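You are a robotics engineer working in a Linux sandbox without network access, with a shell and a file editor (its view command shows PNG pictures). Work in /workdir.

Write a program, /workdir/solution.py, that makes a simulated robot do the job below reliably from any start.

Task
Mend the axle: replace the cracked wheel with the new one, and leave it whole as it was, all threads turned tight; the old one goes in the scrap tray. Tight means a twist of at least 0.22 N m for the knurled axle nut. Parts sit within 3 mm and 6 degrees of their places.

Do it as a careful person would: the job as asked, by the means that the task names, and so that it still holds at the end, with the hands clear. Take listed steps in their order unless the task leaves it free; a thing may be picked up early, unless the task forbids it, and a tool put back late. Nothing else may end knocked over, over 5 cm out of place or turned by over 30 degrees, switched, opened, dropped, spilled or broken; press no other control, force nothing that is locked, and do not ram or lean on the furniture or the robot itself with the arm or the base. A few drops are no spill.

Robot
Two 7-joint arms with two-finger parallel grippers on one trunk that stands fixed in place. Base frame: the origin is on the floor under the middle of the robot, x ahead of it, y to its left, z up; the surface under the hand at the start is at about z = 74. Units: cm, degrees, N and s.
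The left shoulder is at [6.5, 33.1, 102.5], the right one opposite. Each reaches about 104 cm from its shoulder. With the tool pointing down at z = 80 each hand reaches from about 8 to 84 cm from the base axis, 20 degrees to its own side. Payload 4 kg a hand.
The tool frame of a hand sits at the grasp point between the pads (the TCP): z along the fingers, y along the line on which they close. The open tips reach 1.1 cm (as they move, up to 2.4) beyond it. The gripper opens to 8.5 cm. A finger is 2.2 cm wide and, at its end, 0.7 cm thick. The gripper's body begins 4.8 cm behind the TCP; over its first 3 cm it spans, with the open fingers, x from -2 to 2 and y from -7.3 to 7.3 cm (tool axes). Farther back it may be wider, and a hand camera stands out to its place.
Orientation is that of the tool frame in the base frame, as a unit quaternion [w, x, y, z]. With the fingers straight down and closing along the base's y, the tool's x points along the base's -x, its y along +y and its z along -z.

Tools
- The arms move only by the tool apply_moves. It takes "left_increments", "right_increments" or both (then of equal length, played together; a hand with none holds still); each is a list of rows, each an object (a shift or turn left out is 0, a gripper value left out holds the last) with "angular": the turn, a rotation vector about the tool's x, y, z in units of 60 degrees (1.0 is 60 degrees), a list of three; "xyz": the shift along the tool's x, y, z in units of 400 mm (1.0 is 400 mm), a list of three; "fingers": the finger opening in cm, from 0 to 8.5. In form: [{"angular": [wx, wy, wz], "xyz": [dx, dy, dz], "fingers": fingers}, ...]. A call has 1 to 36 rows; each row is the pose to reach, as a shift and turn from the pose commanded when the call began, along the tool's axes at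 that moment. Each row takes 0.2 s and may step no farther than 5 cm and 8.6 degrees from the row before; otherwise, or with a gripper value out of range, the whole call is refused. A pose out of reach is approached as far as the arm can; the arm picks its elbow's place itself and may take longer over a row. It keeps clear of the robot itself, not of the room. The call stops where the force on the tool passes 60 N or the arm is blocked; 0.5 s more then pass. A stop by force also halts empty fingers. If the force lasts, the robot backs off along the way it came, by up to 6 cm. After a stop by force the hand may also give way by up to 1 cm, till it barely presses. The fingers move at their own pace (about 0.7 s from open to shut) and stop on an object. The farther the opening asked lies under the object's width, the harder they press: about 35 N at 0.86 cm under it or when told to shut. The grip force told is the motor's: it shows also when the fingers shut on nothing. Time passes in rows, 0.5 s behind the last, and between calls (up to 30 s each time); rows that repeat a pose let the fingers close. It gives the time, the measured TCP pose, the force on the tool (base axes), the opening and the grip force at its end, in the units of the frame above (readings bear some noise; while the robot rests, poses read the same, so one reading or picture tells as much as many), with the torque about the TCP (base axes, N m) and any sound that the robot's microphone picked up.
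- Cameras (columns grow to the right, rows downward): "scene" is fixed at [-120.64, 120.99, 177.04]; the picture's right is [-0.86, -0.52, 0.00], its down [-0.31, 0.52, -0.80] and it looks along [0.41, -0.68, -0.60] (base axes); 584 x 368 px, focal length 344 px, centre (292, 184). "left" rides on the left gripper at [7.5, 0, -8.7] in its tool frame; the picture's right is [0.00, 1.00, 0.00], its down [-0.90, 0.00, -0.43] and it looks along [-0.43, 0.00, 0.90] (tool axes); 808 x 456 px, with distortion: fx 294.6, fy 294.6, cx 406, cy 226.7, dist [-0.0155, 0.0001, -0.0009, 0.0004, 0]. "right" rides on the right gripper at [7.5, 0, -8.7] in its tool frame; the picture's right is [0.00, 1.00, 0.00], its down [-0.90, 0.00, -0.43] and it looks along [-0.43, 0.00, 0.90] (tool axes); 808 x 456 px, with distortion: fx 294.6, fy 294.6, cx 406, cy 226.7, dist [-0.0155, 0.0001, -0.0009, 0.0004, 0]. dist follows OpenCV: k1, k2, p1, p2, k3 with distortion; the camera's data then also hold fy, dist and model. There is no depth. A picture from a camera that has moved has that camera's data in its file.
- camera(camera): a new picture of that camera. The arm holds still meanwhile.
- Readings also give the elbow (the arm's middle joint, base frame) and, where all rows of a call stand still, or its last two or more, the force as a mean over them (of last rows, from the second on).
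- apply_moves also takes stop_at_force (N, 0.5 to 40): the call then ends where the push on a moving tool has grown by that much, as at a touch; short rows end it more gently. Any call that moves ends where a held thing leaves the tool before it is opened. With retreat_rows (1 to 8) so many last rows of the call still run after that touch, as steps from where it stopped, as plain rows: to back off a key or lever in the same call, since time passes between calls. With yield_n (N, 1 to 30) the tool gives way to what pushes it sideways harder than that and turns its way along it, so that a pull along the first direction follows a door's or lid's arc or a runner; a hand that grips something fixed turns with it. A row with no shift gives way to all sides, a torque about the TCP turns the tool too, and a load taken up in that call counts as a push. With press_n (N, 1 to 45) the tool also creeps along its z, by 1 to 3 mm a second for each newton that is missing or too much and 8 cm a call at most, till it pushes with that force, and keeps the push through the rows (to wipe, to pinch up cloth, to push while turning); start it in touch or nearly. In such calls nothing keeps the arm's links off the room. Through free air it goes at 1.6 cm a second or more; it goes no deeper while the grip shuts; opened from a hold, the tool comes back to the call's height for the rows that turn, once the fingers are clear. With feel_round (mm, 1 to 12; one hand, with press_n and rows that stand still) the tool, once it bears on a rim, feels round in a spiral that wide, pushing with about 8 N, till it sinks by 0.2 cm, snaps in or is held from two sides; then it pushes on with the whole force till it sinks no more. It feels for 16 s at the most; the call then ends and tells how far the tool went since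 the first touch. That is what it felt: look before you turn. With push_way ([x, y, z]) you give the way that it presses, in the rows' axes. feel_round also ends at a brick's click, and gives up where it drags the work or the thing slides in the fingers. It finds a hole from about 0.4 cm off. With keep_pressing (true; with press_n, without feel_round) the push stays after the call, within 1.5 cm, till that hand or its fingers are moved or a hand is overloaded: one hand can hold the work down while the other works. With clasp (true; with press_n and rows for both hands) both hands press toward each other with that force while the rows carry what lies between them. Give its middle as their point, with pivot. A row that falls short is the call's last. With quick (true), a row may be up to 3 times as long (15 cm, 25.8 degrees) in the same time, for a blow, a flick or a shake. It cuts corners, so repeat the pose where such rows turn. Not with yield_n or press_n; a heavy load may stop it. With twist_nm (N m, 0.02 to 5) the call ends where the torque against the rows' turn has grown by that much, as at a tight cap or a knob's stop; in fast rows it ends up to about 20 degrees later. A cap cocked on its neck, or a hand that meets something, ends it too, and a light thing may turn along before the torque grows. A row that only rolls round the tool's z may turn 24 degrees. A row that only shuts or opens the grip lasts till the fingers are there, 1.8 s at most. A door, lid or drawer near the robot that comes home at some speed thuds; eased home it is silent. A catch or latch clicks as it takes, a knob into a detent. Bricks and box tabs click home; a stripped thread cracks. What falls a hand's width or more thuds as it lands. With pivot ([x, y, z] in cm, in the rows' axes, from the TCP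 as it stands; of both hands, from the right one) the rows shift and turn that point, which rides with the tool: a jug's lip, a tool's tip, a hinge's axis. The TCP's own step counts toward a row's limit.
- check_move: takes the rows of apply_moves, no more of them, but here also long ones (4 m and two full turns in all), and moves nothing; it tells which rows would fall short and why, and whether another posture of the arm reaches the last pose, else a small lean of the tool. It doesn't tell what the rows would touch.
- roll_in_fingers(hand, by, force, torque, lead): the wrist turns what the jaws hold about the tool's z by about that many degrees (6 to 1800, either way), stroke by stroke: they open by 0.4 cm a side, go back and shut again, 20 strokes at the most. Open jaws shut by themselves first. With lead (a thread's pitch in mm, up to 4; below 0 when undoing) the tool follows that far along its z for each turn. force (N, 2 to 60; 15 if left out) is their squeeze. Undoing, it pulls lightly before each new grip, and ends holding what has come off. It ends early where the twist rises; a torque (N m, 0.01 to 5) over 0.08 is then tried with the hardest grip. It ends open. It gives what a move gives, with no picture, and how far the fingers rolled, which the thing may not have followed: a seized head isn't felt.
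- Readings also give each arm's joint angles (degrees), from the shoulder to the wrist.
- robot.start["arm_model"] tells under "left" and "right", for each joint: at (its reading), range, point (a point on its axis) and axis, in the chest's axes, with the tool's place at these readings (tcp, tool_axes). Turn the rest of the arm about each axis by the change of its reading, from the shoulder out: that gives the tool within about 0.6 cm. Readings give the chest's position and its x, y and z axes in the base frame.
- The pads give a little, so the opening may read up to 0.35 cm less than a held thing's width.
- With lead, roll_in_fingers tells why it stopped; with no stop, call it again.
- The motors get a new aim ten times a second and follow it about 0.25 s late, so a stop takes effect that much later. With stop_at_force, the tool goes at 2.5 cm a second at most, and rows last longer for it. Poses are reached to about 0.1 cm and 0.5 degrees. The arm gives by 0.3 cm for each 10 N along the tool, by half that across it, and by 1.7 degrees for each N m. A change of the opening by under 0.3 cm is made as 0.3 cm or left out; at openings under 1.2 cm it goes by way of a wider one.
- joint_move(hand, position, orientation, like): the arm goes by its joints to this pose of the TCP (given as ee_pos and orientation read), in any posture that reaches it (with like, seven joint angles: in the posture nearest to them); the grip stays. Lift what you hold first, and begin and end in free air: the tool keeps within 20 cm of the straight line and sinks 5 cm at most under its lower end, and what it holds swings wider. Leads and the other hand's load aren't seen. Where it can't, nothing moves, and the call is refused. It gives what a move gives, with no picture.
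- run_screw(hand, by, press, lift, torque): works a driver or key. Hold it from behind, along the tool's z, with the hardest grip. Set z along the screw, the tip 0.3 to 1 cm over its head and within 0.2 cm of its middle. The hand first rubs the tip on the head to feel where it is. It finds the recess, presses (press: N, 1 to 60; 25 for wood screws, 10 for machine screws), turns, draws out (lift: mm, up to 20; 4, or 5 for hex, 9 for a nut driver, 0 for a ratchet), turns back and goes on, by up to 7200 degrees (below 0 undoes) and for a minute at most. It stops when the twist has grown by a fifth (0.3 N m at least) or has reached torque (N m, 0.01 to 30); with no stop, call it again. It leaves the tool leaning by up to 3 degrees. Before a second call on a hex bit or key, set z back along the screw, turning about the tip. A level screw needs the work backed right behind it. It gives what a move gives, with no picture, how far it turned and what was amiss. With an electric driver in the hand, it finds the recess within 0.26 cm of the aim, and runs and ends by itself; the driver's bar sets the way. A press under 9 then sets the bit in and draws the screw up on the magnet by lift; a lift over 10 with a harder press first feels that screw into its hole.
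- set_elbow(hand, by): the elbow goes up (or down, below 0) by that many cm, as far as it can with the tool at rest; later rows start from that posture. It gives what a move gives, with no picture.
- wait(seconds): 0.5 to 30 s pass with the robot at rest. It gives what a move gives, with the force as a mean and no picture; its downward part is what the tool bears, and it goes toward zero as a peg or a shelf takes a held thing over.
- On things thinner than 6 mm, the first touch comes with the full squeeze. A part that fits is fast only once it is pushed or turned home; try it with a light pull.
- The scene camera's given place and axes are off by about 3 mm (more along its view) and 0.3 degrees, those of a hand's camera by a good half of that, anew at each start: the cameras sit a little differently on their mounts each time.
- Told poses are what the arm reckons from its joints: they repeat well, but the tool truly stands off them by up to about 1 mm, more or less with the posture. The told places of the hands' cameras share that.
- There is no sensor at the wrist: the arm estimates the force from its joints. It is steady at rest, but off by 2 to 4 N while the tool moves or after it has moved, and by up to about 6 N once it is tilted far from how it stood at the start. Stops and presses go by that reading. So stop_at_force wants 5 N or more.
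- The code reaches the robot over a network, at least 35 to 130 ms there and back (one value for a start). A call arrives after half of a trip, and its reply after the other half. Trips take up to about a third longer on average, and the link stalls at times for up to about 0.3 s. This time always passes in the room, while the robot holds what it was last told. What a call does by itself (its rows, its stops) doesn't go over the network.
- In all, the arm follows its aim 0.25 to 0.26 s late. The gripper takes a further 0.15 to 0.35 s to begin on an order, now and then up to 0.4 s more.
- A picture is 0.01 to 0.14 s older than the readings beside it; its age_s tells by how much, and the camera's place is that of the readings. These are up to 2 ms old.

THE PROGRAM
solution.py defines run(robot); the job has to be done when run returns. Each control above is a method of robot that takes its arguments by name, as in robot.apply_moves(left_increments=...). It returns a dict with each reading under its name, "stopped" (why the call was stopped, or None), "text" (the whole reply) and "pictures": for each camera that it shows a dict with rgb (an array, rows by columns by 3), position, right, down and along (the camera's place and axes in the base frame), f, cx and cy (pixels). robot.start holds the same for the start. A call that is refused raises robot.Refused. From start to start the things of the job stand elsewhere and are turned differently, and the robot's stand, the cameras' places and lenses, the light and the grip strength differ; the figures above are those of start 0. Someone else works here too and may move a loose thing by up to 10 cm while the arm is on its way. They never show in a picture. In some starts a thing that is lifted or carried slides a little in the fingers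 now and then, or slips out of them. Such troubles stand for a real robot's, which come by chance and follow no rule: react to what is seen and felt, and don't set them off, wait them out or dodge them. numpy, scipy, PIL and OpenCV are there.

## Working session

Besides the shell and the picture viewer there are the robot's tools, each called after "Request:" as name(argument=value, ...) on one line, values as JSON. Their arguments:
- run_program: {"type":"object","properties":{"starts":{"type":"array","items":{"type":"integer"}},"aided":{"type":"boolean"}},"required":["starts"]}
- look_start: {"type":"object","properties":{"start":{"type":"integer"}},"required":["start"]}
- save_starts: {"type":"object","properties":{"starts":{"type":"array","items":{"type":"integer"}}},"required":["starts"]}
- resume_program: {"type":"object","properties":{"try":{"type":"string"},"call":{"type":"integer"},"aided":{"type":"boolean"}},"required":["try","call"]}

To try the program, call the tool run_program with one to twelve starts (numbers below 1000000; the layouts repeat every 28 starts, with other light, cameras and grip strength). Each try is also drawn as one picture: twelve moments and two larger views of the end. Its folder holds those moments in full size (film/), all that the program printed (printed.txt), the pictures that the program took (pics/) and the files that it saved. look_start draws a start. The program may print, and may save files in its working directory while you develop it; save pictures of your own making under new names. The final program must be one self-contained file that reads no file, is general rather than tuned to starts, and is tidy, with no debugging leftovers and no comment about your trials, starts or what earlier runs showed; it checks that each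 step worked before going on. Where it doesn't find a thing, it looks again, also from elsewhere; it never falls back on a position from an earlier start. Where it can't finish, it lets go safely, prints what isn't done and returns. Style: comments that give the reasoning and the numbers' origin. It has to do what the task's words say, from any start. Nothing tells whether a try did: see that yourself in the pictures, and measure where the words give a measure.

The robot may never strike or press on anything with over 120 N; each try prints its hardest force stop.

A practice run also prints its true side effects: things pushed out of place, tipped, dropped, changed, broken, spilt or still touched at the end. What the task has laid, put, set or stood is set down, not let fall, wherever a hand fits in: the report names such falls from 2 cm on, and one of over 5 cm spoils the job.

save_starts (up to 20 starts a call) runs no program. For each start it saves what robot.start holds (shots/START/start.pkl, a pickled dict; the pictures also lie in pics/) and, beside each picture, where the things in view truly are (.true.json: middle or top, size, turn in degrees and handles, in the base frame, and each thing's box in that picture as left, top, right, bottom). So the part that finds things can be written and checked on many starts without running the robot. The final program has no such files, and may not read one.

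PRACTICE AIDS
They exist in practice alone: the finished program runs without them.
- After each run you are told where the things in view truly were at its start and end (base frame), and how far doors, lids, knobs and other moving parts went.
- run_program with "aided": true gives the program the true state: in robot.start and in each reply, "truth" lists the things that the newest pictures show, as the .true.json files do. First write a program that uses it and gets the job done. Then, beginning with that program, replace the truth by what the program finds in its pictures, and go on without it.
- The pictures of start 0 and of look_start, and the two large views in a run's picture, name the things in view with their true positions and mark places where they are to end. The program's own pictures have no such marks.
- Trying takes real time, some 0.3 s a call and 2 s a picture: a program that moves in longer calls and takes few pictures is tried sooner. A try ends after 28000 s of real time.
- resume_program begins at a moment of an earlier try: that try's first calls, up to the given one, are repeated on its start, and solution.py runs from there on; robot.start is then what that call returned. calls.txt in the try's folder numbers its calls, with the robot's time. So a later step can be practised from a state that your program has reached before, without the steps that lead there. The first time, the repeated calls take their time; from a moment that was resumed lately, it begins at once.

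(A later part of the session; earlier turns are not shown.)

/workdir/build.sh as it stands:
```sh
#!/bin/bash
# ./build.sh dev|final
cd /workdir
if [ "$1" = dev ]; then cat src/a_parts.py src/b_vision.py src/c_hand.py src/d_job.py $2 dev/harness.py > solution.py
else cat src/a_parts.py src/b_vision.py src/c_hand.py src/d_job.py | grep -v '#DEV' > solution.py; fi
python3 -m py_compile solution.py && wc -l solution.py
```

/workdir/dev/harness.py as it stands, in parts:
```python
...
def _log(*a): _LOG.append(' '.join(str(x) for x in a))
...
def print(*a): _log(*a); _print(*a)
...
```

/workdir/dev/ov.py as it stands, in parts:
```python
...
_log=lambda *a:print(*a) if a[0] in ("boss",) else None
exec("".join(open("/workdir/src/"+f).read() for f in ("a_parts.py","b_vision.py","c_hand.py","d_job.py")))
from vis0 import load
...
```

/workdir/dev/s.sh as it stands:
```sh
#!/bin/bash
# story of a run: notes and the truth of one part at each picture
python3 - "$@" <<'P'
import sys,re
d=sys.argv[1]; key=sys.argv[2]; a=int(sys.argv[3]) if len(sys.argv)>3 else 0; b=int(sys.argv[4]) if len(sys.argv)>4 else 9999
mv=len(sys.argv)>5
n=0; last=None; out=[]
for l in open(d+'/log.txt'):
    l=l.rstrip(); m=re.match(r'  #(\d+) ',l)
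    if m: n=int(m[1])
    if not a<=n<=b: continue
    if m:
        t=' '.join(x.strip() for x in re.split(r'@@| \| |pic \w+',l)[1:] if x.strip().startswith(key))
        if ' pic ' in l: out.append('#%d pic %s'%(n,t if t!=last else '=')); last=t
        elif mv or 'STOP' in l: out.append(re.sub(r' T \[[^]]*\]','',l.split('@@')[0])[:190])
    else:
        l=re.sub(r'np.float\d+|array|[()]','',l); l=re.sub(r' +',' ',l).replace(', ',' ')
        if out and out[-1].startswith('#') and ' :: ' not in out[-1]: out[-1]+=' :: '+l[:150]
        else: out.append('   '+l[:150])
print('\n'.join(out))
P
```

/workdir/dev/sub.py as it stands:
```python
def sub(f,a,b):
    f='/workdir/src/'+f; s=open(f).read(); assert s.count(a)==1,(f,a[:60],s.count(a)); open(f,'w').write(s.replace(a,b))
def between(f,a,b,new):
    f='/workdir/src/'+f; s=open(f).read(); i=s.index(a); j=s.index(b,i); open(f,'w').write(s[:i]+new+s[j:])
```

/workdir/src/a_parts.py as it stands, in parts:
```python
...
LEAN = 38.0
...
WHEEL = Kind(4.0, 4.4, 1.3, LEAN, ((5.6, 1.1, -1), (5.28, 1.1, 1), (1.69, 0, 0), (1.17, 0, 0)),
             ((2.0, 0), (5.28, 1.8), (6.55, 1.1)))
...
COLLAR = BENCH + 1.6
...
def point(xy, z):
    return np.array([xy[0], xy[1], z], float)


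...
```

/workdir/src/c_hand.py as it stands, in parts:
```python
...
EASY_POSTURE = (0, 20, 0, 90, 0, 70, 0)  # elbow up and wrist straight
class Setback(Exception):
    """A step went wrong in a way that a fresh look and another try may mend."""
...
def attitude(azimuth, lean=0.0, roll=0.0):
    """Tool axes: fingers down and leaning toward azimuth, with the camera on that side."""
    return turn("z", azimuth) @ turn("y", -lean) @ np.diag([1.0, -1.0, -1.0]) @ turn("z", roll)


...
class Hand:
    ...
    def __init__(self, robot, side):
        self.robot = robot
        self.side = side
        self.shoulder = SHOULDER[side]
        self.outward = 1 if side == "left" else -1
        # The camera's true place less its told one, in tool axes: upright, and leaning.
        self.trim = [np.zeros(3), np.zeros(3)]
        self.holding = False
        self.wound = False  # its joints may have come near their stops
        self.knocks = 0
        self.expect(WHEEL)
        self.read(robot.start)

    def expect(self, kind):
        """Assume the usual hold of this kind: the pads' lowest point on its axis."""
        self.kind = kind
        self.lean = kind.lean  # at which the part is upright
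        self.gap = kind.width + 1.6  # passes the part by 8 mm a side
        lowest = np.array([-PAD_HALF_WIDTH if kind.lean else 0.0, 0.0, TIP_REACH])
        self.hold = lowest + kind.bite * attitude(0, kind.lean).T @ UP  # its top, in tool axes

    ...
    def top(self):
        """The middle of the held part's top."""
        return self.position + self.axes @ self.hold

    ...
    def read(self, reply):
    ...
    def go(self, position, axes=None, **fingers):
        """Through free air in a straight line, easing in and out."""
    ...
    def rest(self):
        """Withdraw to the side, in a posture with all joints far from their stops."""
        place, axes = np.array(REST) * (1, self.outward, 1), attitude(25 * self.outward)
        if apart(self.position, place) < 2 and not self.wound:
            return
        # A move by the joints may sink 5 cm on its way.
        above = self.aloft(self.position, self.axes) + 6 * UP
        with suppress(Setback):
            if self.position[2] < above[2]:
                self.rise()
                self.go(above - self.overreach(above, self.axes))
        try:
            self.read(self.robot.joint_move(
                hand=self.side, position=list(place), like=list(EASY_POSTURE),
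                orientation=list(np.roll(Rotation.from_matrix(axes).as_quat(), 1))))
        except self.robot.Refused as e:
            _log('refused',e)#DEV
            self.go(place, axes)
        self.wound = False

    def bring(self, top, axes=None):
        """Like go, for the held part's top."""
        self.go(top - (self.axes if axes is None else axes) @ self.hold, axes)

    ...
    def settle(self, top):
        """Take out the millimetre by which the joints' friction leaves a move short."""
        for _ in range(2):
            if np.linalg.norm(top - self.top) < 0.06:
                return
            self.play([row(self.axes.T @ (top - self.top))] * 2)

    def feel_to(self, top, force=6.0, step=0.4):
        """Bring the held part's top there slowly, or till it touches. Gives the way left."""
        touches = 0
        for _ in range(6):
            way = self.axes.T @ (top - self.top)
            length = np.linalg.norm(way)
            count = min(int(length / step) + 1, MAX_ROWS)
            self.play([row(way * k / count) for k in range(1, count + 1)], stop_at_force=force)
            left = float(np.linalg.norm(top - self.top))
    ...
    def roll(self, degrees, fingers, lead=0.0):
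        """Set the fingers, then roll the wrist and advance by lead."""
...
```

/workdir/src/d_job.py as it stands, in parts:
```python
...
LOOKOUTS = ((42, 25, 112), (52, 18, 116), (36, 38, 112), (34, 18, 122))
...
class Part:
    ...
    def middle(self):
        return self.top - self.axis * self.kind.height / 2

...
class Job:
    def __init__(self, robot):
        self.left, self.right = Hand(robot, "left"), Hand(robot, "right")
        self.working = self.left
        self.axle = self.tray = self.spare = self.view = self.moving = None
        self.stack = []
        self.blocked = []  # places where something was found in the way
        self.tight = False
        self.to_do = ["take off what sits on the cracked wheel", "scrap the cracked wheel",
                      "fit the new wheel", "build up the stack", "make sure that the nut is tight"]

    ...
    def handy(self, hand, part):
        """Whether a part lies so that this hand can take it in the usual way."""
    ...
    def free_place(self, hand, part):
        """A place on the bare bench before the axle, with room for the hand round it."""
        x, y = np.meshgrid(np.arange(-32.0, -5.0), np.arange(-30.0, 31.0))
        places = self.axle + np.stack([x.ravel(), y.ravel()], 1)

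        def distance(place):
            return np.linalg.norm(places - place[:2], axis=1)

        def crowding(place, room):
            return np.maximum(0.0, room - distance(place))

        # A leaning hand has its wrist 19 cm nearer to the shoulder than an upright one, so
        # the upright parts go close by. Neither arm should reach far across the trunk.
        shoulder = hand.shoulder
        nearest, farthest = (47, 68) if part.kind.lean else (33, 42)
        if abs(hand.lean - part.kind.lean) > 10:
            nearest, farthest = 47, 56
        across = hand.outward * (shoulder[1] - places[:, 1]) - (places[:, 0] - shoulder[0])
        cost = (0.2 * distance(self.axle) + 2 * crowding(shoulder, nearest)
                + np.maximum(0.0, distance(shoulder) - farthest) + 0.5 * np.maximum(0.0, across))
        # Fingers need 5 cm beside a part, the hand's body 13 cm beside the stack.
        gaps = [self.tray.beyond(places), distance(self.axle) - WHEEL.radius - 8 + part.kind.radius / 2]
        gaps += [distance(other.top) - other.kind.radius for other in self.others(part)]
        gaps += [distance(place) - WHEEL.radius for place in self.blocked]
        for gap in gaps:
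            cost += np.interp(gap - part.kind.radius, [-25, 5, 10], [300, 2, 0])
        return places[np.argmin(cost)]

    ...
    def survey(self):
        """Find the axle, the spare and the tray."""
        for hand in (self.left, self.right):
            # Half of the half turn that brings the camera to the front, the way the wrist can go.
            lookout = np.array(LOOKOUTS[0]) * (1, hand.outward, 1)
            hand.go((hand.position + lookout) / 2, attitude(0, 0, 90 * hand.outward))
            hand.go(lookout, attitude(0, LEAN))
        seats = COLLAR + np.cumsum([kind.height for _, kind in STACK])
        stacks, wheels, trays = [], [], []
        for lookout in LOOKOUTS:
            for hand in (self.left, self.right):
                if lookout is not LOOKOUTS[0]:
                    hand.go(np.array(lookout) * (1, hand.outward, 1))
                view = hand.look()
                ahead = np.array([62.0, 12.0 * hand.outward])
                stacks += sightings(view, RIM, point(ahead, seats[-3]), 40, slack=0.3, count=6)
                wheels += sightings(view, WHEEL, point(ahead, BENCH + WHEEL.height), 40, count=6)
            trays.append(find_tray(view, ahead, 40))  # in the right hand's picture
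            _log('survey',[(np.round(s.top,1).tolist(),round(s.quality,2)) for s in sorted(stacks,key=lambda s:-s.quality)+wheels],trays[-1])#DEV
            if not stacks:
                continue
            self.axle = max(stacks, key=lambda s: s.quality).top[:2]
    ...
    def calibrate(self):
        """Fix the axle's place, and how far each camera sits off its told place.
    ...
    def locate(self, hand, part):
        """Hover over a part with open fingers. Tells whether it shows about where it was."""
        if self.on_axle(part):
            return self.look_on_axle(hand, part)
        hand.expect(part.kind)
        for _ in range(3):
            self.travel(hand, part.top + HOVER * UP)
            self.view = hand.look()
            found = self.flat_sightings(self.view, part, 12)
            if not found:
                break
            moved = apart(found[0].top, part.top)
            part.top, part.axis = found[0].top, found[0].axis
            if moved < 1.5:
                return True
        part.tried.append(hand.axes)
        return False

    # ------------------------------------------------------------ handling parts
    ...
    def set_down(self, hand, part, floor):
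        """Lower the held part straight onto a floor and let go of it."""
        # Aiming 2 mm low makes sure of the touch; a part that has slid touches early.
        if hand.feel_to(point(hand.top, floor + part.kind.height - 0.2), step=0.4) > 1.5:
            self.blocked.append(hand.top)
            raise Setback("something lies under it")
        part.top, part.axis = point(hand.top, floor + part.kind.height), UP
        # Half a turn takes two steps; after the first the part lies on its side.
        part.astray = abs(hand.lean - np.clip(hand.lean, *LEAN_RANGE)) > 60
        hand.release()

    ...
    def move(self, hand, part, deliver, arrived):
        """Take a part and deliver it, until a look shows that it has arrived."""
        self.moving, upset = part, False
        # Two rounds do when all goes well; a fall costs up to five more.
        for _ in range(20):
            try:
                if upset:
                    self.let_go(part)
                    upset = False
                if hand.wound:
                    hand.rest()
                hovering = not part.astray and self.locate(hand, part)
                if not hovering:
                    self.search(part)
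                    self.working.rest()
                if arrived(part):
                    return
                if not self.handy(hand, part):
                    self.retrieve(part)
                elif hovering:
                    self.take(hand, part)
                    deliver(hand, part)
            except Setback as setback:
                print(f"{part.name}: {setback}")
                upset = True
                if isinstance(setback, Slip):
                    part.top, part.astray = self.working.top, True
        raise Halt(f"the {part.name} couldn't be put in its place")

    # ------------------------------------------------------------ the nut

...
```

```bash
cd /workdir; dev/s.sh runs/036_start100 spacer 171 200 m | cut -c1-170; echo; echo == 101; dev/s.sh runs/036_start101 spacer 0 400 | grep -B3 -A12 "flat upper spacer \[\]" | cut -c1-200 | head -50; echo == 105; dev/s.sh runs/036_start105 "wheel [6" 125 150 m | cut -c1-200
```

```text
  #171 t476 l n7  [21.5, 15.07, 99.42] F [-0.3, 0.5, 0.4] w 3.0 g 34.5 J [-81, -29, -103, 105, -16, 90, 34]  
  #172 t478 l n5  [28.36, 6.53, 99.4] F [0.4, -1.2, 1.0] w 3.0 g 35.1 J [-95, -41, -111, 85, -24, 99, 35]  
  #173 t480 l n7  [28.49, 6.73, 81.65] F [0.0, 0.7, 1.7] w 3.0 g 34.7 J [-98, -55, -120, 98, -36, 78, 41]  
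  #174 t483 l n13 {'stop_at_force': 6.0} [28.45, 6.71, 76.66] F [-0.4, 0.4, 4.8] w 3.0 g 35.3 J [-100, -60, -123, 99, -40, 73, 42]  
  #175 t484 l n1  [28.45, 6.71, 76.55] F [-0.1, -0.1, 1.4] w 4.63 g 0.1 J [-100, -60, -123, 99, -40, 73, 42]  
  #176 t487 l n9  [28.43, 6.77, 100.1] F [-0.2, -0.9, 0.4] w 4.63 g 0.1 J [-95, -40, -112, 85, -23, 100, 34]  
  #177 t488 l n3  [28.48, 6.78, 106.16] F [0.2, 0.4, 1.4] w 4.63 g 0.1 J [-95, -37, -110, 77, -20, 109, 34]  
  #178 t494 l n0 {'hand': 'left'} [44.04, 52.0, 108.02] F [-0.1, -1.1, 0.3] w 4.63 g 0.1 J [-19, 15, 10, 81, -2, 82, 4]  
  #179 t498 l n17  [27.58, 7.19, 100.16] F [-1.0, 1.4, -1.0] w 4.63 g 0.1 J [-17, -25, -73, 130, 7, 31, -55]  
  #180 t504 l n7  [27.55, 7.04, 82.84] F [-0.8, 0.0, 0.1] w 4.63 g 0.1 J [36, 73, -85, 145, 90, 111, -168]  
   upper spacer: the left arm doesn't reach there
  #181 t505 l n1  [27.57, 7.04, 82.86] F [-0.7, 0.2, 0.0] w 4.63 g 0.1 J [36, 73, -85, 145, 90, 111, -168]  
  #182 t507 l n7  [27.61, 7.09, 100.1] F [-1.7, -0.2, -0.1] w 4.63 g 0.1 J [13, 40, -107, 129, 68, 97, -135]  
  #183 t508 l n3  [27.67, 7.12, 106.07] F [-0.4, 0.7, -0.6] w 4.63 g 0.0 J [3, 34, -114, 121, 64, 98, -123]  
  #184 t515 l n0 {'hand': 'left'} [44.06, 52.07, 108.03] F [-0.5, -0.7, -0.2] w 4.63 g 0.1 J [-19, 15, 9, 82, -2, 82, 4]  
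  #185 t519 l n17  [27.36, 7.11, 100.15] F [-0.9, 0.9, 0.6] w 4.63 g 0.0 J [-17, -25, -73, 130, 7, 31, -55]  
  #186 t525 l n7  [27.59, 7.03, 82.91] F [-0.1, 1.3, -0.5] w 4.63 g 0.1 J [35, 72, -86, 145, 90, 110, -168]  
   upper spacer: the left arm doesn't reach there
  #187 t526 l n1  [27.6, 7.03, 82.92] F [-0.2, 1.4, -0.8] w 4.63 g 0.0 J [35, 72, -86, 145, 90, 110, -168]  
  #188 t528 l n7  [27.58, 7.13, 100.07] F [0.2, 0.9, -0.9] w 4.63 g 0.0 J [13, 42, -108, 129, 68, 98, -135]  
  #189 t529 l n3  [27.55, 7.04, 106.07] F [0.4, -0.1, -1.4] w 4.63 g 0.1 J [3, 34, -114, 121, 63, 97, -122]  
  #190 t537 l n0 {'hand': 'left'} [43.99, 51.96, 108.03] F [0.2, -0.9, 1.2] w 4.63 g 0.1 J [-19, 15, 10, 82, -3, 82, 4]  
  #191 t541 l n17  [27.47, 7.32, 99.98] F [-0.3, 1.5, -0.9] w 4.63 g 0.0 J [-17, -25, -73, 130, 7, 31, -54]  
  #192 t546 l n7  [27.59, 7.0, 82.83] F [-0.6, 0.8, 0.1] w 4.63 g 0.0 J [35, 72, -85, 145, 90, 111, -168]  
   upper spacer: the left arm doesn't reach there
  #193 t547 l n1  [27.61, 7.0, 82.86] F [-0.5, 0.7, 0.1] w 4.63 g 0.0 J [35, 72, -85, 144, 90, 111, -168]  
  #194 t549 l n7  [27.62, 7.04, 100.09] F [-1.4, -0.3, -0.8] w 4.63 g 0.2 J [14, 42, -107, 129, 68, 98, -135]  
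  #195 t551 l n3  [27.64, 7.0, 106.11] F [-0.6, 0.9, -0.6] w 4.63 g 0.0 J [3, 34, -114, 121, 64, 97, -122]  
  #196 t558 l n0 {'hand': 'left'} [44.05, 52.01, 107.96] F [0.4, 0.1, 1.4] w 4.63 g 0.0 J [-18, 15, 10, 82, -2, 82, 4]  
  #197 t562 l n17  [27.51, 7.21, 100.24] F [-0.6, 0.3, 0.1] w 4.63 g 0.1 J [-17, -25, -72, 130, 7, 31, -54]  
  #198 t568 l n7  [27.62, 7.04, 82.88] F [-0.6, 0.3, -0.1] w 4.63 g 0.0 J [35, 72, -85, 145, 90, 111, -168]  
   upper spacer: the left arm doesn't reach there
  #199 t569 l n1  [27.63, 7.04, 82.89] F [-0.6, 0.5, -0.1] w 4.63 g 0.0 J [35, 72, -85, 145, 90, 111, -168]  
  #200 t571 l n7  [27.61, 7.07, 100.05] F [-0.6, 0.3, -0.1] w 4.63 g 0.0 J [13, 40, -107, 130, 68, 97, -135]  

== 101
#171 pic spacer [65.0, 2.1, 81.1] t0 spacer [59.0, 32.1, 75.1] t0 :: gauge [ 64.9 1.91 101.14] [[64.93 1.86 101.11] 0.97 0.7 [65.16 1.82 101.04] 0.58 2.9]
#178 pic spacer [59.0, 32.1, 75.1] t0 :: axle fits [[0.01 -0.06 0.1] 0.89 [0.02 -0.07 0.08] 0.89 [0.02 -0.06 0.07] 0.87 [0.02 -0.07 0.08] 0.87]
   on axle new wheel [64.96 1.92 86.7 ] 0.89 1.0
#181 pic spacer [54.3, 35.2, 75.1] t0 :: flat upper spacer []
#184 pic spacer [51.3, 37.1, 75.1] t0 :: flat upper spacer [[51.31 37.05 76.2] 0.99 0.0 [51.59 37.31 76.2] 0.57 0.0 [51.53 36.74 76.2] 0.57 0.0 [51.32 37.05 76.2] 0.77 0.0 [41.55 10.77 76.2] 
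   guesses [[51.3 37.1 76.2] [-0.0 0.0 1.0] 0.99 [51.3 37.1 76.2] [-0.0 0.0 1.0] 0.77]
#187 pic = :: confirm [51.3 37.1 76.2] eye [-0.03 0.01 1. ] -> [[51.37 37.02 76.19] [0.15 -0.12 0.98] 1.0 [51.38 37.04 76.18] [0.16 0.13 0.98] 1.0 [51.34 37.03 76.1
#191 pic spacer [65.0, 2.1, 81.1] t0 spacer [51.3, 37.1, 75.1] t0 :: agreed [51.31 37.08 75.97] [0.1 0.1 0.99] 0.83 level [51.36 37.04 76.2 ] 0.81
#197 pic spacer [51.3, 37.1, 75.1] t0 :: flat upper spacer [[51.37 37.04 76.18] 0.81 0.0 [51.37 37.03 76.19] 0.75 0.2]
#204 pic spacer [64.9, 2.1, 97.6] t0 :: gauge [64.88 2.07 98.75] [[64.83 2.01 98.76] 0.99 0.1 [64.88 2.05 98.32] 0.84 0.1 [64.89 2.54 98.24] 0.56 0.1 [65.3 2.26 98.24] 0.55 0.0]
  #208 t506 l n24 {'stop_at_force': 6.0} [64.51, 2.15, 89.47] F [-0.4, -1.7, 2.9] w 2.95 g 29.3 J [44, 38, 14, 96, 31, 14, -55] STOP stopped in row 24 (left hand): the force on the tool chan
#212 pic spacer [65.0, 2.1, 87.7] t0 :: axle fits [[0.05 0.08 0.07] 0.83 [0.02 0.08 0.19] 0.8 [0.01 0.05 0.32] 0.76 [-0.02 -0.02 1.14] 0.63]
   on axle upper spacer [65.01 2.07 88.87] 0.83 0.1
#215 pic  :: flat top wheel [[44.03 -8.2 78.43] 1.0 0.2]
#220 pic spacer [65.0, 2.1, 87.7] t0 :: gauge [ 64.91 1.99 101.04] [[64.92 1.94 100.97] 0.97 0.8 [65.03 1.91 100.68] 0.76 1.0]
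#227 pic  :: axle fits [[-0.02 -0.01 0.03] 1.0 [-0.02 -0.01 0.03] 1.0 [-0.02 -0.01 0.03] 1.0 [-0.02 -0.01 0.04] 1.0]
== 105
  #125 t349 l n6  [66.24, 20.94, 84.63] F [-0.2, 1.8, 2.7] w 5.64 g 0.1 J [38, 41, 27, 107, 30, 0, -60]  
#126 pic wheel [60.0, -13.0, 77.8] t0 wheel [65.9, 21.4, 76.2] t0 :: flat new wheel [[66.55 21.19 78.39] 0.97 0.3]
  #127 t352 l n11 {'stop_at_force': 8.0} [65.99, 21.1, 79.62] F [0.0, 2.2, 1.0] w 5.64 g 0.0 J [40, 48, 32, 109, 26, -7, -61]  
  #128 t354 l n1  [65.97, 21.12, 79.67] F [-0.1, 1.7, 2.2] w 0.0 g 24.6 J [40, 48, 32, 109, 26, -7, -61]  
  #129 t356 l n1  [65.96, 21.1, 79.62] F [0.1, 2.2, 1.3] w 5.59 g 0.0 J [41, 48, 32, 109, 26, -7, -61]  
   new wheel: the fingers missed it
  #130 t357 l n1  [65.97, 21.09, 79.63] F [0.1, 2.2, 1.3] w 5.59 g 0.1 J [41, 48, 32, 109, 26, -7, -61]  
  #131 t359 l n8  [66.06, 21.09, 100.14] F [-0.4, 1.4, 0.9] w 5.59 g 0.1 J [27, 23, 10, 97, 27, 27, -48]  
  #132 t361 l n6  [66.06, 21.12, 84.67] F [-0.3, 0.4, 1.7] w 5.59 g 0.1 J [38, 41, 28, 108, 31, 0, -62]  
#133 pic wheel [60.0, -13.0, 77.8] t0 wheel [61.3, 23.8, 76.2] t0 :: flat new wheel [[61.33 23.84 78.43] 0.79 2.6]
  #134 t363 l n6  [66.03, 21.16, 100.05] F [0.7, 0.7, 0.1] w 5.59 g 0.0 J [26, 23, 10, 98, 28, 26, -49]  
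  #135 t364 l n3  [60.74, 23.69, 100.05] F [-0.4, 1.4, 0.8] w 5.59 g 0.2 J [30, 17, 14, 108, 33, 23, -55]  
  #136 t366 l n6  [60.68, 23.76, 84.66] F [-0.3, 1.2, 2.8] w 5.59 g 0.0 J [47, 39, 40, 119, 37, -7, -71]  
#137 pic = :: flat new wheel [[61.34 23.8 78.38] 0.98 0.1]
  #138 t369 l n11 {'stop_at_force': 8.0} [60.79, 23.68, 79.61] F [0.4, 1.1, 0.1] w 5.59 g 0.1 J [49, 49, 43, 120, 33, -16, -72]  
  #139 t371 l n1  [60.8, 23.72, 79.62] F [0.6, 1.3, 0.0] w 4.0 g 34.3 J [49, 49, 43, 120, 33, -16, -72]  
  #140 t374 l n9  [60.87, 23.69, 102.43] F [-0.5, 1.6, -0.9] w 4.0 g 34.8 J [27, 15, 10, 105, 32, 28, -53]  
  #141 t377 l n13  [59.41, -12.69, 102.32] F [-0.7, 2.0, -0.8] w 4.0 g 35.0 J [45, 33, -3, 76, 30, 38, -45]  
#142 pic wheel [60.0, -13.0, 77.8] t0 :: gauge [ 59.95 -12.9 101.09] [[59.92 -12.91 101.09] 0.97 0.3 [60.02 -12.94 100.76] 0.85 1.1]
  #143 t378 l n2  [59.59, -12.7, 101.65] F [-1.8, 1.1, -0.4] w 4.0 g 34.8 J [45, 34, -3, 76, 30, 38, -46]  
  #144 t379 l n2  [59.47, -12.76, 101.54] F [-1.3, 1.7, -1.0] w 4.0 g 35.2 J [45, 34, -3, 76, 30, 38, -46]  
  #145 t380 l n2  [59.51, -12.65, 101.5] F [-1.4, 1.4, -1.3] w 4.0 g 34.4 J [45, 34, -3, 76, 30, 38, -46]  
  #146 t388 l n35 {'stop_at_force': 6.0} [59.55, -12.72, 87.83] F [-1.0, 0.3, 0.4] w 4.0 g 34.8 J [52, 43, 7, 86, 36, 19, -59] STOP stopped in row 35 (left hand): the force on the tool chang
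  #147 t390 l n1  [59.56, -12.73, 87.88] F [-0.9, 0.5, 1.9] w 5.64 g 0.1 J [51, 43, 7, 86, 36, 19, -59]  
  #148 t392 l n6  [59.48, -12.67, 102.39] F [-0.6, 1.3, 1.2] w 5.64 g 0.1 J [45, 33, -2, 76, 29, 38, -45]  
#149 pic wheel [60.0, -13.0, 77.8] t0 wheel [60.0, -13.0, 84.4] t0 :: axle fits [[0.02 -0.01 0.08] 0.9 [0.02 -0.01 0.08] 0.9 [0.03 -0.01 0.06] 0.89 [0.03 -0.01 0.05] 0.89]
   on axle new wheel [ 60.05 -12.93 86.68] 0.9 1.2
  #150 t395 l n3  [59.46, -12.56, 106.04] F [-0.9, 0.4, 1.3] w 5.64 g 0.1 J [44, 32, -4, 72, 27, 44, -41]  
```

```bash
cd /workdir; python3 - <<'E'
import sys; sys.path.insert(0,'dev')
from sub import *
# start by the joints
between('d_job.py','''        for hand in (self.left, self.right):
            # Half of the half turn''','        seats = COLLAR','''        for hand in (self.left, self.right):
            hand.rest()
''')
sub('d_job.py','''                if lookout is not LOOKOUTS[0]:
                    hand.go(np.array(lookout) * (1, hand.outward, 1))
''','''                hand.go(np.array(lookout) * (1, hand.outward, 1), attitude(0, LEAN))
''')
sub('c_hand.py','''        self.wound = False  # its joints may have come near their stops''','''        self.wound = True  # its joints may be near their stops''')
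between('c_hand.py','''        try:
            self.read(self.robot.joint_move(''','    def bring(','''        for _ in range(2):
            try:
                self.read(self.robot.joint_move(
                    hand=self.side, position=list(place), like=list(EASY_POSTURE),
                    orientation=list(np.roll(Rotation.from_matrix(axes).as_quat(), 1))))
                break
            except self.robot.Refused:
                _log('refused')#DEV
                # Out there the joints have more room to unwind.
                self.go(place, axes)
        self.wound = False

''')
# early touches
sub('c_hand.py','''        self.gap = kind.width + 1.6''','''        self.balked = False  # it has touched too early on its way down
        self.gap = kind.width + 1.6''')
sub('d_job.py','''        # Aiming 2 mm low makes sure of the touch; a part that has slid touches early.
        if hand.feel_to(point(hand.top, floor + part.kind.height - 0.2), step=0.4) > 1.5:
            self.blocked.append(hand.top)
            raise Setback("something lies under it")
''','''        # Aiming 2 mm low makes sure of the touch.
        early = hand.feel_to(point(hand.top, floor + part.kind.height - 0.2), step=0.4)
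        # An early touch at a second place only means that the part has slid down in the fingers.
        if early > 1.2 and not hand.balked:
            hand.balked, self.blocked = True, hand.top
            raise Setback("it touches too early")
''')
sub('d_job.py','''        self.blocked = []  # places where something was found in the way''','''        self.blocked = None  # where something unseen may lie in the way''')
sub('d_job.py','''        gaps += [distance(place) - WHEEL.radius for place in self.blocked]
''','''        if hand.balked:
            gaps.append(distance(self.blocked) - WHEEL.radius)
''')
# failed attitudes
sub('d_job.py','''        part.tried.append(hand.axes)
        for _ in range(3):
            if hand.feel_to(top, 8.0, 0.5)''','''        for _ in range(3):
            if hand.feel_to(top, 8.0, 0.5)''')
sub('d_job.py','''                hovering = not part.astray and self.locate(hand, part)
''','''                hovering = not part.astray and self.handy(hand, part) and self.locate(hand, part)
''')
sub('d_job.py','''                    part.top, part.astray = self.working.top, True
''','''                    part.top, part.astray = self.working.top, True
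                else:
                    part.tried.append(self.working.axes)
''')
E
grep -n "blocked\|balked" src/*.py
```

```text
src/c_hand.py:76:        self.balked = False  # it has touched too early on its way down
src/d_job.py:51:        self.blocked = None  # where something unseen may lie in the way
src/d_job.py:150:        if hand.balked:
src/d_job.py:151:            gaps.append(distance(self.blocked) - WHEEL.radius)
src/d_job.py:466:        if early > 1.2 and not hand.balked:
src/d_job.py:467:            hand.balked, self.blocked = True, hand.top
```

```bash
cd /workdir; python3 - <<'E'
import sys; sys.path.insert(0,'dev')
from sub import *
sub('c_hand.py','''        self.balked = False  # it has touched too early on its way down''','''        self.balked = None  # where it has touched too early on its way down''')
sub('d_job.py','''        self.blocked = None  # where something unseen may lie in the way
''','')
sub('d_job.py','''        if hand.balked:
            gaps.append(distance(self.blocked) - WHEEL.radius)''','''        if hand.balked is not None:
            gaps.append(distance(hand.balked) - WHEEL.radius)''')
sub('d_job.py','''        if early > 1.2 and not hand.balked:
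            hand.balked, self.blocked = True, hand.top''','''        if early > 1.2 and hand.balked is None:
            hand.balked = hand.top''')
E
cat > dev/x_survey.py <<'E'

# ---- experiment: survey and calibration only
def run(robot):
    job=Job(robot); job.survey(); job.calibrate()
    print('axle',job.axle.round(2),'spare',job.spare.top.round(1),'tray',job.tray.middle.round(1),'t',robot.last.get('clock'))
E
./build.sh dev dev/x_survey.py
```

```text
1548 solution.py
```

Request:
run_program(starts=[136,163,147,168,149,150,153,158,160,161,151,143], aided=true)

```text
start 136: the program ran to its end; ended at 59 s after 21 calls; force stops 0; side effects: none; picture: runs/037_start136/film.png
truly, at the start (base frame, cm): wheel middle [70.0, 27.0, 77.8], turned -90.0 degrees; wheel middle [60.3, 45.2, 76.2], turned 117.0 degrees; wheel middle [70.0, 27.0, 91.0], turned -90.0 degrees; brass axle washer middle [70.0, 27.0, 93.4], turned -90.0 degrees; knurled axle nut middle [70.0, 27.0, 94.5], turned -90.0 degrees; cracked wheel middle [70.0, 27.0, 84.4], turned -90.0 degrees; scrap tray top [91.1, -0.9, 74.4], turned -99.0 degrees
truly, at the end (base frame, cm): wheel middle [70.0, 27.0, 77.8], turned -90.0 degrees; wheel middle [60.3, 45.2, 76.2], turned 117.0 degrees; wheel middle [70.0, 27.0, 91.0], turned -90.0 degrees; brass axle washer middle [70.0, 27.0, 93.4], turned -90.0 degrees; knurled axle nut middle [70.0, 27.0, 94.5], turned -90.0 degrees; cracked wheel middle [70.0, 27.0, 84.4], turned -90.0 degrees; scrap tray top [91.1, -0.9, 74.4], turned -99.0 degrees; axle leaflet middle [91.9, 42.9, 87.3], turned -101.0 degrees; scrap tray middle [91.1, -0.9, 75.4], turned -99.0 degrees
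axle [69.94 27.03] spare [60.3 45.3 78.4] tray [89.6 -0.9] t None
calls 21 real 33

start 163: the program ran to its end; ended at 57 s after 21 calls; force stops 0; side effects: none; picture: runs/037_start163/film.png
truly, at the start (base frame, cm): wheel middle [60.0, 2.0, 77.8], turned -90.0 degrees; wheel middle [61.3, 25.9, 76.2], turned 63.0 degrees; wheel middle [60.0, 2.0, 91.0], turned -90.0 degrees; brass axle washer middle [60.0, 2.0, 93.4], turned -90.0 degrees; knurled axle nut middle [60.0, 2.0, 94.5], turned -90.0 degrees; cracked wheel middle [60.0, 2.0, 84.4], turned -90.0 degrees; scrap tray top [64.3, -27.2, 74.4], turned -85.0 degrees; scrap tray middle [64.3, -27.2, 75.4], turned -85.0 degrees
truly, at the end (base frame, cm): wheel middle [60.0, 2.0, 77.8], turned -90.0 degrees; wheel middle [61.3, 25.9, 76.2], turned 63.0 degrees; wheel middle [60.0, 2.0, 91.0], turned -90.0 degrees; brass axle washer middle [60.0, 2.0, 93.4], turned -90.0 degrees; knurled axle nut middle [60.0, 2.0, 94.5], turned -90.0 degrees; cracked wheel middle [60.0, 2.0, 84.4], turned -90.0 degrees; scrap tray top [64.3, -27.2, 74.4], turned -85.0 degrees; axle leaflet middle [90.8, 11.0, 87.3], turned -88.0 degrees; scrap tray middle [64.3, -27.2, 75.4], turned -85.0 degrees
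axle [60.05  2.01] spare [61.5 25.7 78.4] tray [ 64.4 -27.3] t None
calls 21 real 27

start 147: the program ran to its end; ended at 58 s after 21 calls; force stops 0; side effects: none; picture: runs/037_start147/film.png
truly, at the start (base frame, cm): wheel middle [65.0, 12.0, 77.8], turned -90.0 degrees; wheel middle [69.7, 29.0, 76.2], turned 154.0 degrees; wheel middle [65.0, 12.0, 91.0], turned -90.0 degrees; brass axle washer middle [65.0, 12.0, 93.4], turned -90.0 degrees; knurled axle nut middle [65.0, 12.0, 94.5], turned -90.0 degrees; cracked wheel middle [65.0, 12.0, 84.4], turned -90.0 degrees; scrap tray top [82.6, -21.0, 74.4], turned -90.0 degrees
truly, at the end (base frame, cm): wheel middle [65.0, 12.0, 77.8], turned -90.0 degrees; wheel middle [69.7, 29.0, 76.2], turned 154.0 degrees; wheel middle [65.0, 12.0, 91.0], turned -90.0 degrees; brass axle washer middle [65.0, 12.0, 93.4], turned -90.0 degrees; knurled axle nut middle [65.0, 12.0, 94.5], turned -90.0 degrees; cracked wheel middle [65.0, 12.0, 84.4], turned -90.0 degrees; scrap tray top [82.6, -21.0, 74.4], turned -90.0 degrees; axle leaflet middle [91.4, 30.4, 87.3], turned -91.0 degrees; scrap tray middle [82.6, -21.0, 75.4], turned -90.0 degrees
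axle [65.04 12.06] spare [70.  29.3 78.4] tray [ 82.7 -21.3] t None
calls 21 real 32

start 168: the program ran to its end; ended at 56 s after 21 calls; force stops 0; side effects: none; picture: runs/037_start168/film.png
truly, at the start (base frame, cm): wheel middle [60.0, 17.0, 77.8], turned -90.0 degrees; wheel middle [50.6, 36.4, 76.2], turned 62.0 degrees; wheel middle [60.0, 17.0, 91.0], turned -90.0 degrees; brass axle washer middle [60.0, 17.0, 93.4], turned -90.0 degrees; knurled axle nut middle [60.0, 17.0, 94.5], turned -90.0 degrees; cracked wheel middle [60.0, 17.0, 84.4], turned -90.0 degrees; scrap tray top [81.0, -13.6, 74.4], turned -117.0 degrees
truly, at the end (base frame, cm): wheel middle [60.0, 17.0, 77.8], turned -90.0 degrees; wheel middle [50.6, 36.4, 76.2], turned 62.0 degrees; wheel middle [60.0, 17.0, 91.0], turned -90.0 degrees; brass axle washer middle [60.0, 17.0, 93.4], turned -90.0 degrees; knurled axle nut middle [60.0, 17.0, 94.5], turned -90.0 degrees; cracked wheel middle [60.0, 17.0, 84.4], turned -90.0 degrees; scrap tray top [81.0, -13.6, 74.4], turned -117.0 degrees; axle leaflet middle [80.6, 28.1, 87.3], turned -88.0 degrees; scrap tray middle [81.0, -13.6, 75.4], turned -117.0 degrees
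axle [60.   17.03] spare [50.8 36.5 78.4] tray [ 81.2 -13.8] t None
calls 21 real 24

start 149: the program ran to its end; ended at 59 s after 22 calls; force stops 0; side effects: none; picture: runs/037_start149/film.png
truly, at the start (base frame, cm): wheel middle [60.0, -13.0, 77.8], turned -90.0 degrees; wheel middle [63.6, 9.3, 76.2], turned 158.0 degrees; wheel middle [60.0, -13.0, 91.0], turned -90.0 degrees; brass axle washer middle [60.0, -13.0, 93.4], turned -90.0 degrees; knurled axle nut middle [60.0, -13.0, 94.5], turned -90.0 degrees; cracked wheel middle [60.0, -13.0, 84.4], turned -90.0 degrees; scrap tray top [67.2, -38.8, 74.4], turned -120.0 degrees
truly, at the end (base frame, cm): wheel middle [60.0, -13.0, 77.8], turned -90.0 degrees; wheel middle [63.6, 9.3, 76.2], turned 158.0 degrees; wheel middle [60.0, -13.0, 91.0], turned -90.0 degrees; brass axle washer middle [60.0, -13.0, 93.4], turned -90.0 degrees; knurled axle nut middle [60.0, -13.0, 94.5], turned -90.0 degrees; cracked wheel middle [60.0, -13.0, 84.4], turned -90.0 degrees; scrap tray top [67.2, -38.8, 74.4], turned -120.0 degrees; scrap tray middle [67.2, -38.8, 75.4], turned -120.0 degrees; blue clutch puck middle [55.5, 35.5, 75.9], turned -180.0 degrees; axle leaflet middle [90.7, 3.4, 87.3], turned -93.0 degrees
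axle [ 60.04 -13.12] spare [63.6  9.5 78.4] tray [ 67.1 -38.7] t None
calls 22 real 33

start 150: the program ran to its end; ended at 60 s after 22 calls; force stops 0; side effects: none; picture: runs/037_start150/film.png
truly, at the start (base frame, cm): wheel middle [60.0, -3.0, 77.8], turned -90.0 degrees; wheel middle [60.2, 16.1, 76.2], turned -13.0 degrees; wheel middle [60.0, -3.0, 91.0], turned -90.0 degrees; brass axle washer middle [60.0, -3.0, 93.4], turned -90.0 degrees; knurled axle nut middle [60.0, -3.0, 94.5], turned -90.0 degrees; cracked wheel middle [60.0, -3.0, 84.4], turned -90.0 degrees; scrap tray top [82.9, -20.8, 74.4], turned -117.0 degrees
truly, at the end (base frame, cm): wheel middle [60.0, -3.0, 77.8], turned -90.0 degrees; wheel middle [60.2, 16.1, 76.2], turned -13.0 degrees; wheel middle [60.0, -3.0, 91.0], turned -90.0 degrees; brass axle washer middle [60.0, -3.0, 93.4], turned -90.0 degrees; knurled axle nut middle [60.0, -3.0, 94.5], turned -90.0 degrees; cracked wheel middle [60.0, -3.0, 84.4], turned -90.0 degrees; scrap tray top [82.9, -20.8, 74.4], turned -117.0 degrees; blue clutch puck middle [55.5, 50.3, 75.9], turned -180.0 degrees; red clutch puck middle [55.5, 55.1, 75.9], turned -180.0 degrees; blue clutch puck middle [55.5, 45.5, 75.9], turned -180.0 degrees; blue clutch puck middle [55.5, 59.9, 75.9], turned -180.0 degrees; red clutch puck middle [55.5, 64.7, 75.9], turned -180.0 degrees; scrap tray middle [82.9, -20.8, 75.4], turned -117.0 degrees; red clutch puck middle [55.5, 69.5, 75.9], turned -180.0 degrees; knurled clutch nut middle [66.0, 58.0, 74.8], turned -90.0 degrees; axle leaflet middle [90.1, 20.9, 87.3], turned -93.0 degrees
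axle [59.95 -2.99] spare [60.1 16.3 78.4] tray [ 82.1 -20.7] t None
calls 22 real 33

start 153: the program ran to its end; ended at 58 s after 21 calls; force stops 0; side effects: none; picture: runs/037_start153/film.png
truly, at the start (base frame, cm): wheel middle [65.0, 12.0, 77.8], turned -90.0 degrees; wheel middle [62.5, 31.3, 76.2], turned -85.0 degrees; wheel middle [65.0, 12.0, 91.0], turned -90.0 degrees; brass axle washer middle [65.0, 12.0, 93.4], turned -90.0 degrees; knurled axle nut middle [65.0, 12.0, 94.5], turned -90.0 degrees; cracked wheel middle [65.0, 12.0, 84.4], turned -90.0 degrees; scrap tray top [79.0, -13.2, 74.4], turned -91.0 degrees
truly, at the end (base frame, cm): wheel middle [65.0, 12.0, 77.8], turned -90.0 degrees; wheel middle [62.5, 31.3, 76.2], turned -85.0 degrees; wheel middle [65.0, 12.0, 91.0], turned -90.0 degrees; brass axle washer middle [65.0, 12.0, 93.4], turned -90.0 degrees; knurled axle nut middle [65.0, 12.0, 94.5], turned -90.0 degrees; cracked wheel middle [65.0, 12.0, 84.4], turned -90.0 degrees; scrap tray top [79.0, -13.2, 74.4], turned -91.0 degrees; scrap tray middle [79.0, -13.2, 75.4], turned -91.0 degrees; axle leaflet middle [92.2, 34.9, 87.3], turned -81.0 degrees
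axle [65.03 11.95] spare [62.4 31.2 78.4] tray [ 78.8 -12.9] t None
calls 21 real 26

start 158: the program ran to its end; ended at 61 s after 22 calls; force stops 0; side effects: none; picture: runs/037_start158/film.png
truly, at the start (base frame, cm): wheel middle [65.0, -8.0, 77.8], turned -90.0 degrees; wheel middle [55.8, 9.8, 76.2], turned 33.0 degrees; wheel middle [65.0, -8.0, 91.0], turned -90.0 degrees; brass axle washer middle [65.0, -8.0, 93.4], turned -90.0 degrees; knurled axle nut middle [65.0, -8.0, 94.5], turned -90.0 degrees; cracked wheel middle [65.0, -8.0, 84.4], turned -90.0 degrees; scrap tray top [66.8, -28.7, 74.4], turned -104.0 degrees
truly, at the end (base frame, cm): wheel middle [65.0, -8.0, 77.8], turned -90.0 degrees; wheel middle [55.8, 9.8, 76.2], turned 33.0 degrees; wheel middle [65.0, -8.0, 91.0], turned -90.0 degrees; brass axle washer middle [65.0, -8.0, 93.4], turned -90.0 degrees; knurled axle nut middle [65.0, -8.0, 94.5], turned -90.0 degrees; cracked wheel middle [65.0, -8.0, 84.4], turned -90.0 degrees; scrap tray top [66.8, -28.7, 74.4], turned -104.0 degrees; scrap tray middle [66.8, -28.7, 75.4], turned -104.0 degrees; axle leaflet middle [89.5, 8.1, 87.3], turned -73.0 degrees; blue clutch puck middle [60.5, 45.3, 75.9], turned -180.0 degrees; blue clutch puck middle [60.5, 40.5, 75.9], turned -180.0 degrees
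axle [64.97 -7.92] spare [55.8  9.5 78.4] tray [ 66.8 -28.5] t None
calls 22 real 33

start 160: the program ran to its end; ended at 59 s after 22 calls; force stops 0; side effects: none; picture: runs/037_start160/film.png
truly, at the start (base frame, cm): wheel middle [60.0, -3.0, 77.8], turned -90.0 degrees; wheel middle [65.4, 33.2, 76.2], turned -119.0 degrees; wheel middle [60.0, -3.0, 91.0], turned -90.0 degrees; knurled axle nut middle [60.0, -3.0, 94.5], turned -90.0 degrees; cracked wheel middle [60.0, -3.0, 84.4], turned -90.0 degrees; scrap tray top [83.4, -27.1, 74.4], turned -95.0 degrees
truly, at the end (base frame, cm): wheel middle [60.0, -3.0, 77.8], turned -90.0 degrees; wheel middle [65.4, 33.2, 76.2], turned -119.0 degrees; wheel middle [60.0, -3.0, 91.0], turned -90.0 degrees; brass axle washer middle [60.0, -3.0, 93.4], turned -90.0 degrees; knurled axle nut middle [60.0, -3.0, 94.5], turned -90.0 degrees; cracked wheel middle [60.0, -3.0, 84.4], turned -90.0 degrees; scrap tray top [83.4, -27.1, 74.4], turned -95.0 degrees; blue clutch puck middle [55.5, 50.3, 75.9], turned -180.0 degrees; blue clutch puck middle [55.5, 45.5, 75.9], turned -180.0 degrees; axle leaflet middle [91.2, 16.4, 87.3], turned -90.0 degrees; scrap tray middle [83.4, -27.1, 75.4], turned -95.0 degrees
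axle [60.   -2.92] spare [65.6 33.1 78.4] tray [ 83.3 -27. ] t None
calls 22 real 31

start 161: the program ran to its end; ended at 61 s after 22 calls; force stops 0; side effects: none; picture: runs/037_start161/film.png
truly, at the start (base frame, cm): wheel middle [60.0, -13.0, 77.8], turned -90.0 degrees; wheel middle [66.9, 21.0, 76.2], turned 173.0 degrees; wheel middle [60.0, -13.0, 91.0], turned -90.0 degrees; brass axle washer middle [60.0, -13.0, 93.4], turned -90.0 degrees; knurled axle nut middle [60.0, -13.0, 94.5], turned -90.0 degrees; cracked wheel middle [60.0, -13.0, 84.4], turned -90.0 degrees; scrap tray top [64.1, -32.9, 74.4], turned -91.0 degrees
truly, at the end (base frame, cm): wheel middle [60.0, -13.0, 77.8], turned -90.0 degrees; wheel middle [66.9, 21.0, 76.2], turned 173.0 degrees; wheel middle [60.0, -13.0, 91.0], turned -90.0 degrees; brass axle washer middle [60.0, -13.0, 93.4], turned -90.0 degrees; knurled axle nut middle [60.0, -13.0, 94.5], turned -90.0 degrees; cracked wheel middle [60.0, -13.0, 84.4], turned -90.0 degrees; scrap tray top [64.1, -32.9, 74.4], turned -91.0 degrees; scrap tray middle [64.1, -32.9, 75.4], turned -91.0 degrees; axle leaflet middle [86.8, -2.4, 87.3], turned -89.0 degrees; blue clutch puck middle [55.5, 49.9, 75.9], turned -180.0 degrees; red clutch puck middle [55.5, 54.7, 75.9], turned -180.0 degrees; red clutch puck middle [55.5, 59.5, 75.9], turned -180.0 degrees; blue clutch puck middle [55.5, 40.3, 75.9], turned -180.0 degrees; blue clutch puck middle [55.5, 35.5, 75.9], turned -180.0 degrees; knurled clutch nut middle [66.0, 48.0, 74.8], turned -90.0 degrees; stepped steel collar middle [66.0, 59.0, 74.9], turned -90.0 degrees
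axle [ 60.01 -12.89] spare [66.8 21.1 78.4] tray [ 64.1 -32.7] t None
calls 22 real 27

start 151: the program ran to its end; ended at 59 s after 22 calls; force stops 0; side effects: none; picture: runs/037_start151/film.png
truly, at the start (base frame, cm): wheel middle [60.0, -13.0, 77.8], turned -90.0 degrees; wheel middle [64.9, 15.4, 76.2], turned 171.0 degrees; wheel middle [60.0, -13.0, 91.0], turned -90.0 degrees; brass axle washer middle [60.0, -13.0, 93.4], turned -90.0 degrees; knurled axle nut middle [60.0, -13.0, 94.5], turned -90.0 degrees; cracked wheel middle [60.0, -13.0, 84.4], turned -90.0 degrees; scrap tray top [82.7, -30.3, 74.4], turned -109.0 degrees
truly, at the end (base frame, cm): wheel middle [60.0, -13.0, 77.8], turned -90.0 degrees; wheel middle [64.9, 15.4, 76.2], turned 171.0 degrees; wheel middle [60.0, -13.0, 91.0], turned -90.0 degrees; brass axle washer middle [60.0, -13.0, 93.4], turned -90.0 degrees; knurled axle nut middle [60.0, -13.0, 94.5], turned -90.0 degrees; cracked wheel middle [60.0, -13.0, 84.4], turned -90.0 degrees; scrap tray top [82.7, -30.3, 74.4], turned -109.0 degrees; blue clutch puck middle [55.5, 49.9, 75.9], turned -180.0 degrees; red clutch puck middle [55.5, 54.7, 75.9], turned -180.0 degrees; red clutch puck middle [55.5, 45.1, 75.9], turned -180.0 degrees; red clutch puck middle [55.5, 59.5, 75.9], turned -180.0 degrees; blue clutch puck middle [55.5, 40.3, 75.9], turned -180.0 degrees; scrap tray middle [82.7, -30.3, 75.4], turned -109.0 degrees; blue clutch puck middle [55.5, 35.5, 75.9], turned -180.0 degrees; axle leaflet middle [86.1, 10.8, 87.3], turned -92.0 degrees; knurled clutch nut middle [66.0, 48.0, 74.8], turned -90.0 degrees
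axle [ 60.04 -13.03] spare [65.1 15.5 78.4] tray [ 82.4 -29.7] t None
calls 22 real 32

start 143: the program ran to its end; ended at 59 s after 22 calls; force stops 0; side effects: none; picture: runs/037_start143/film.png
truly, at the start (base frame, cm): wheel middle [65.0, -8.0, 77.8], turned -90.0 degrees; wheel middle [60.0, 12.7, 76.2], turned -179.0 degrees; wheel middle [65.0, -8.0, 91.0], turned -90.0 degrees; brass axle washer middle [65.0, -8.0, 93.4], turned -90.0 degrees; knurled axle nut middle [65.0, -8.0, 94.5], turned -90.0 degrees; cracked wheel middle [65.0, -8.0, 84.4], turned -90.0 degrees; scrap tray top [72.7, -38.8, 74.4], turned -104.0 degrees
truly, at the end (base frame, cm): wheel middle [65.0, -8.0, 77.8], turned -90.0 degrees; wheel middle [60.0, 12.7, 76.2], turned -179.0 degrees; wheel middle [65.0, -8.0, 91.0], turned -90.0 degrees; brass axle washer middle [65.0, -8.0, 93.4], turned -90.0 degrees; knurled axle nut middle [65.0, -8.0, 94.5], turned -90.0 degrees; cracked wheel middle [65.0, -8.0, 84.4], turned -90.0 degrees; scrap tray top [72.7, -38.8, 74.4], turned -104.0 degrees; axle leaflet middle [91.0, 9.3, 87.3], turned -76.0 degrees; blue clutch puck middle [60.5, 45.3, 75.9], turned -180.0 degrees; blue clutch puck middle [60.5, 40.5, 75.9], turned -180.0 degrees; scrap tray middle [72.7, -38.8, 75.4], turned -104.0 degrees
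axle [64.99 -7.97] spare [59.8 12.8 78.3] tray [ 72.5 -38.7] t None
calls 22 real 33
```

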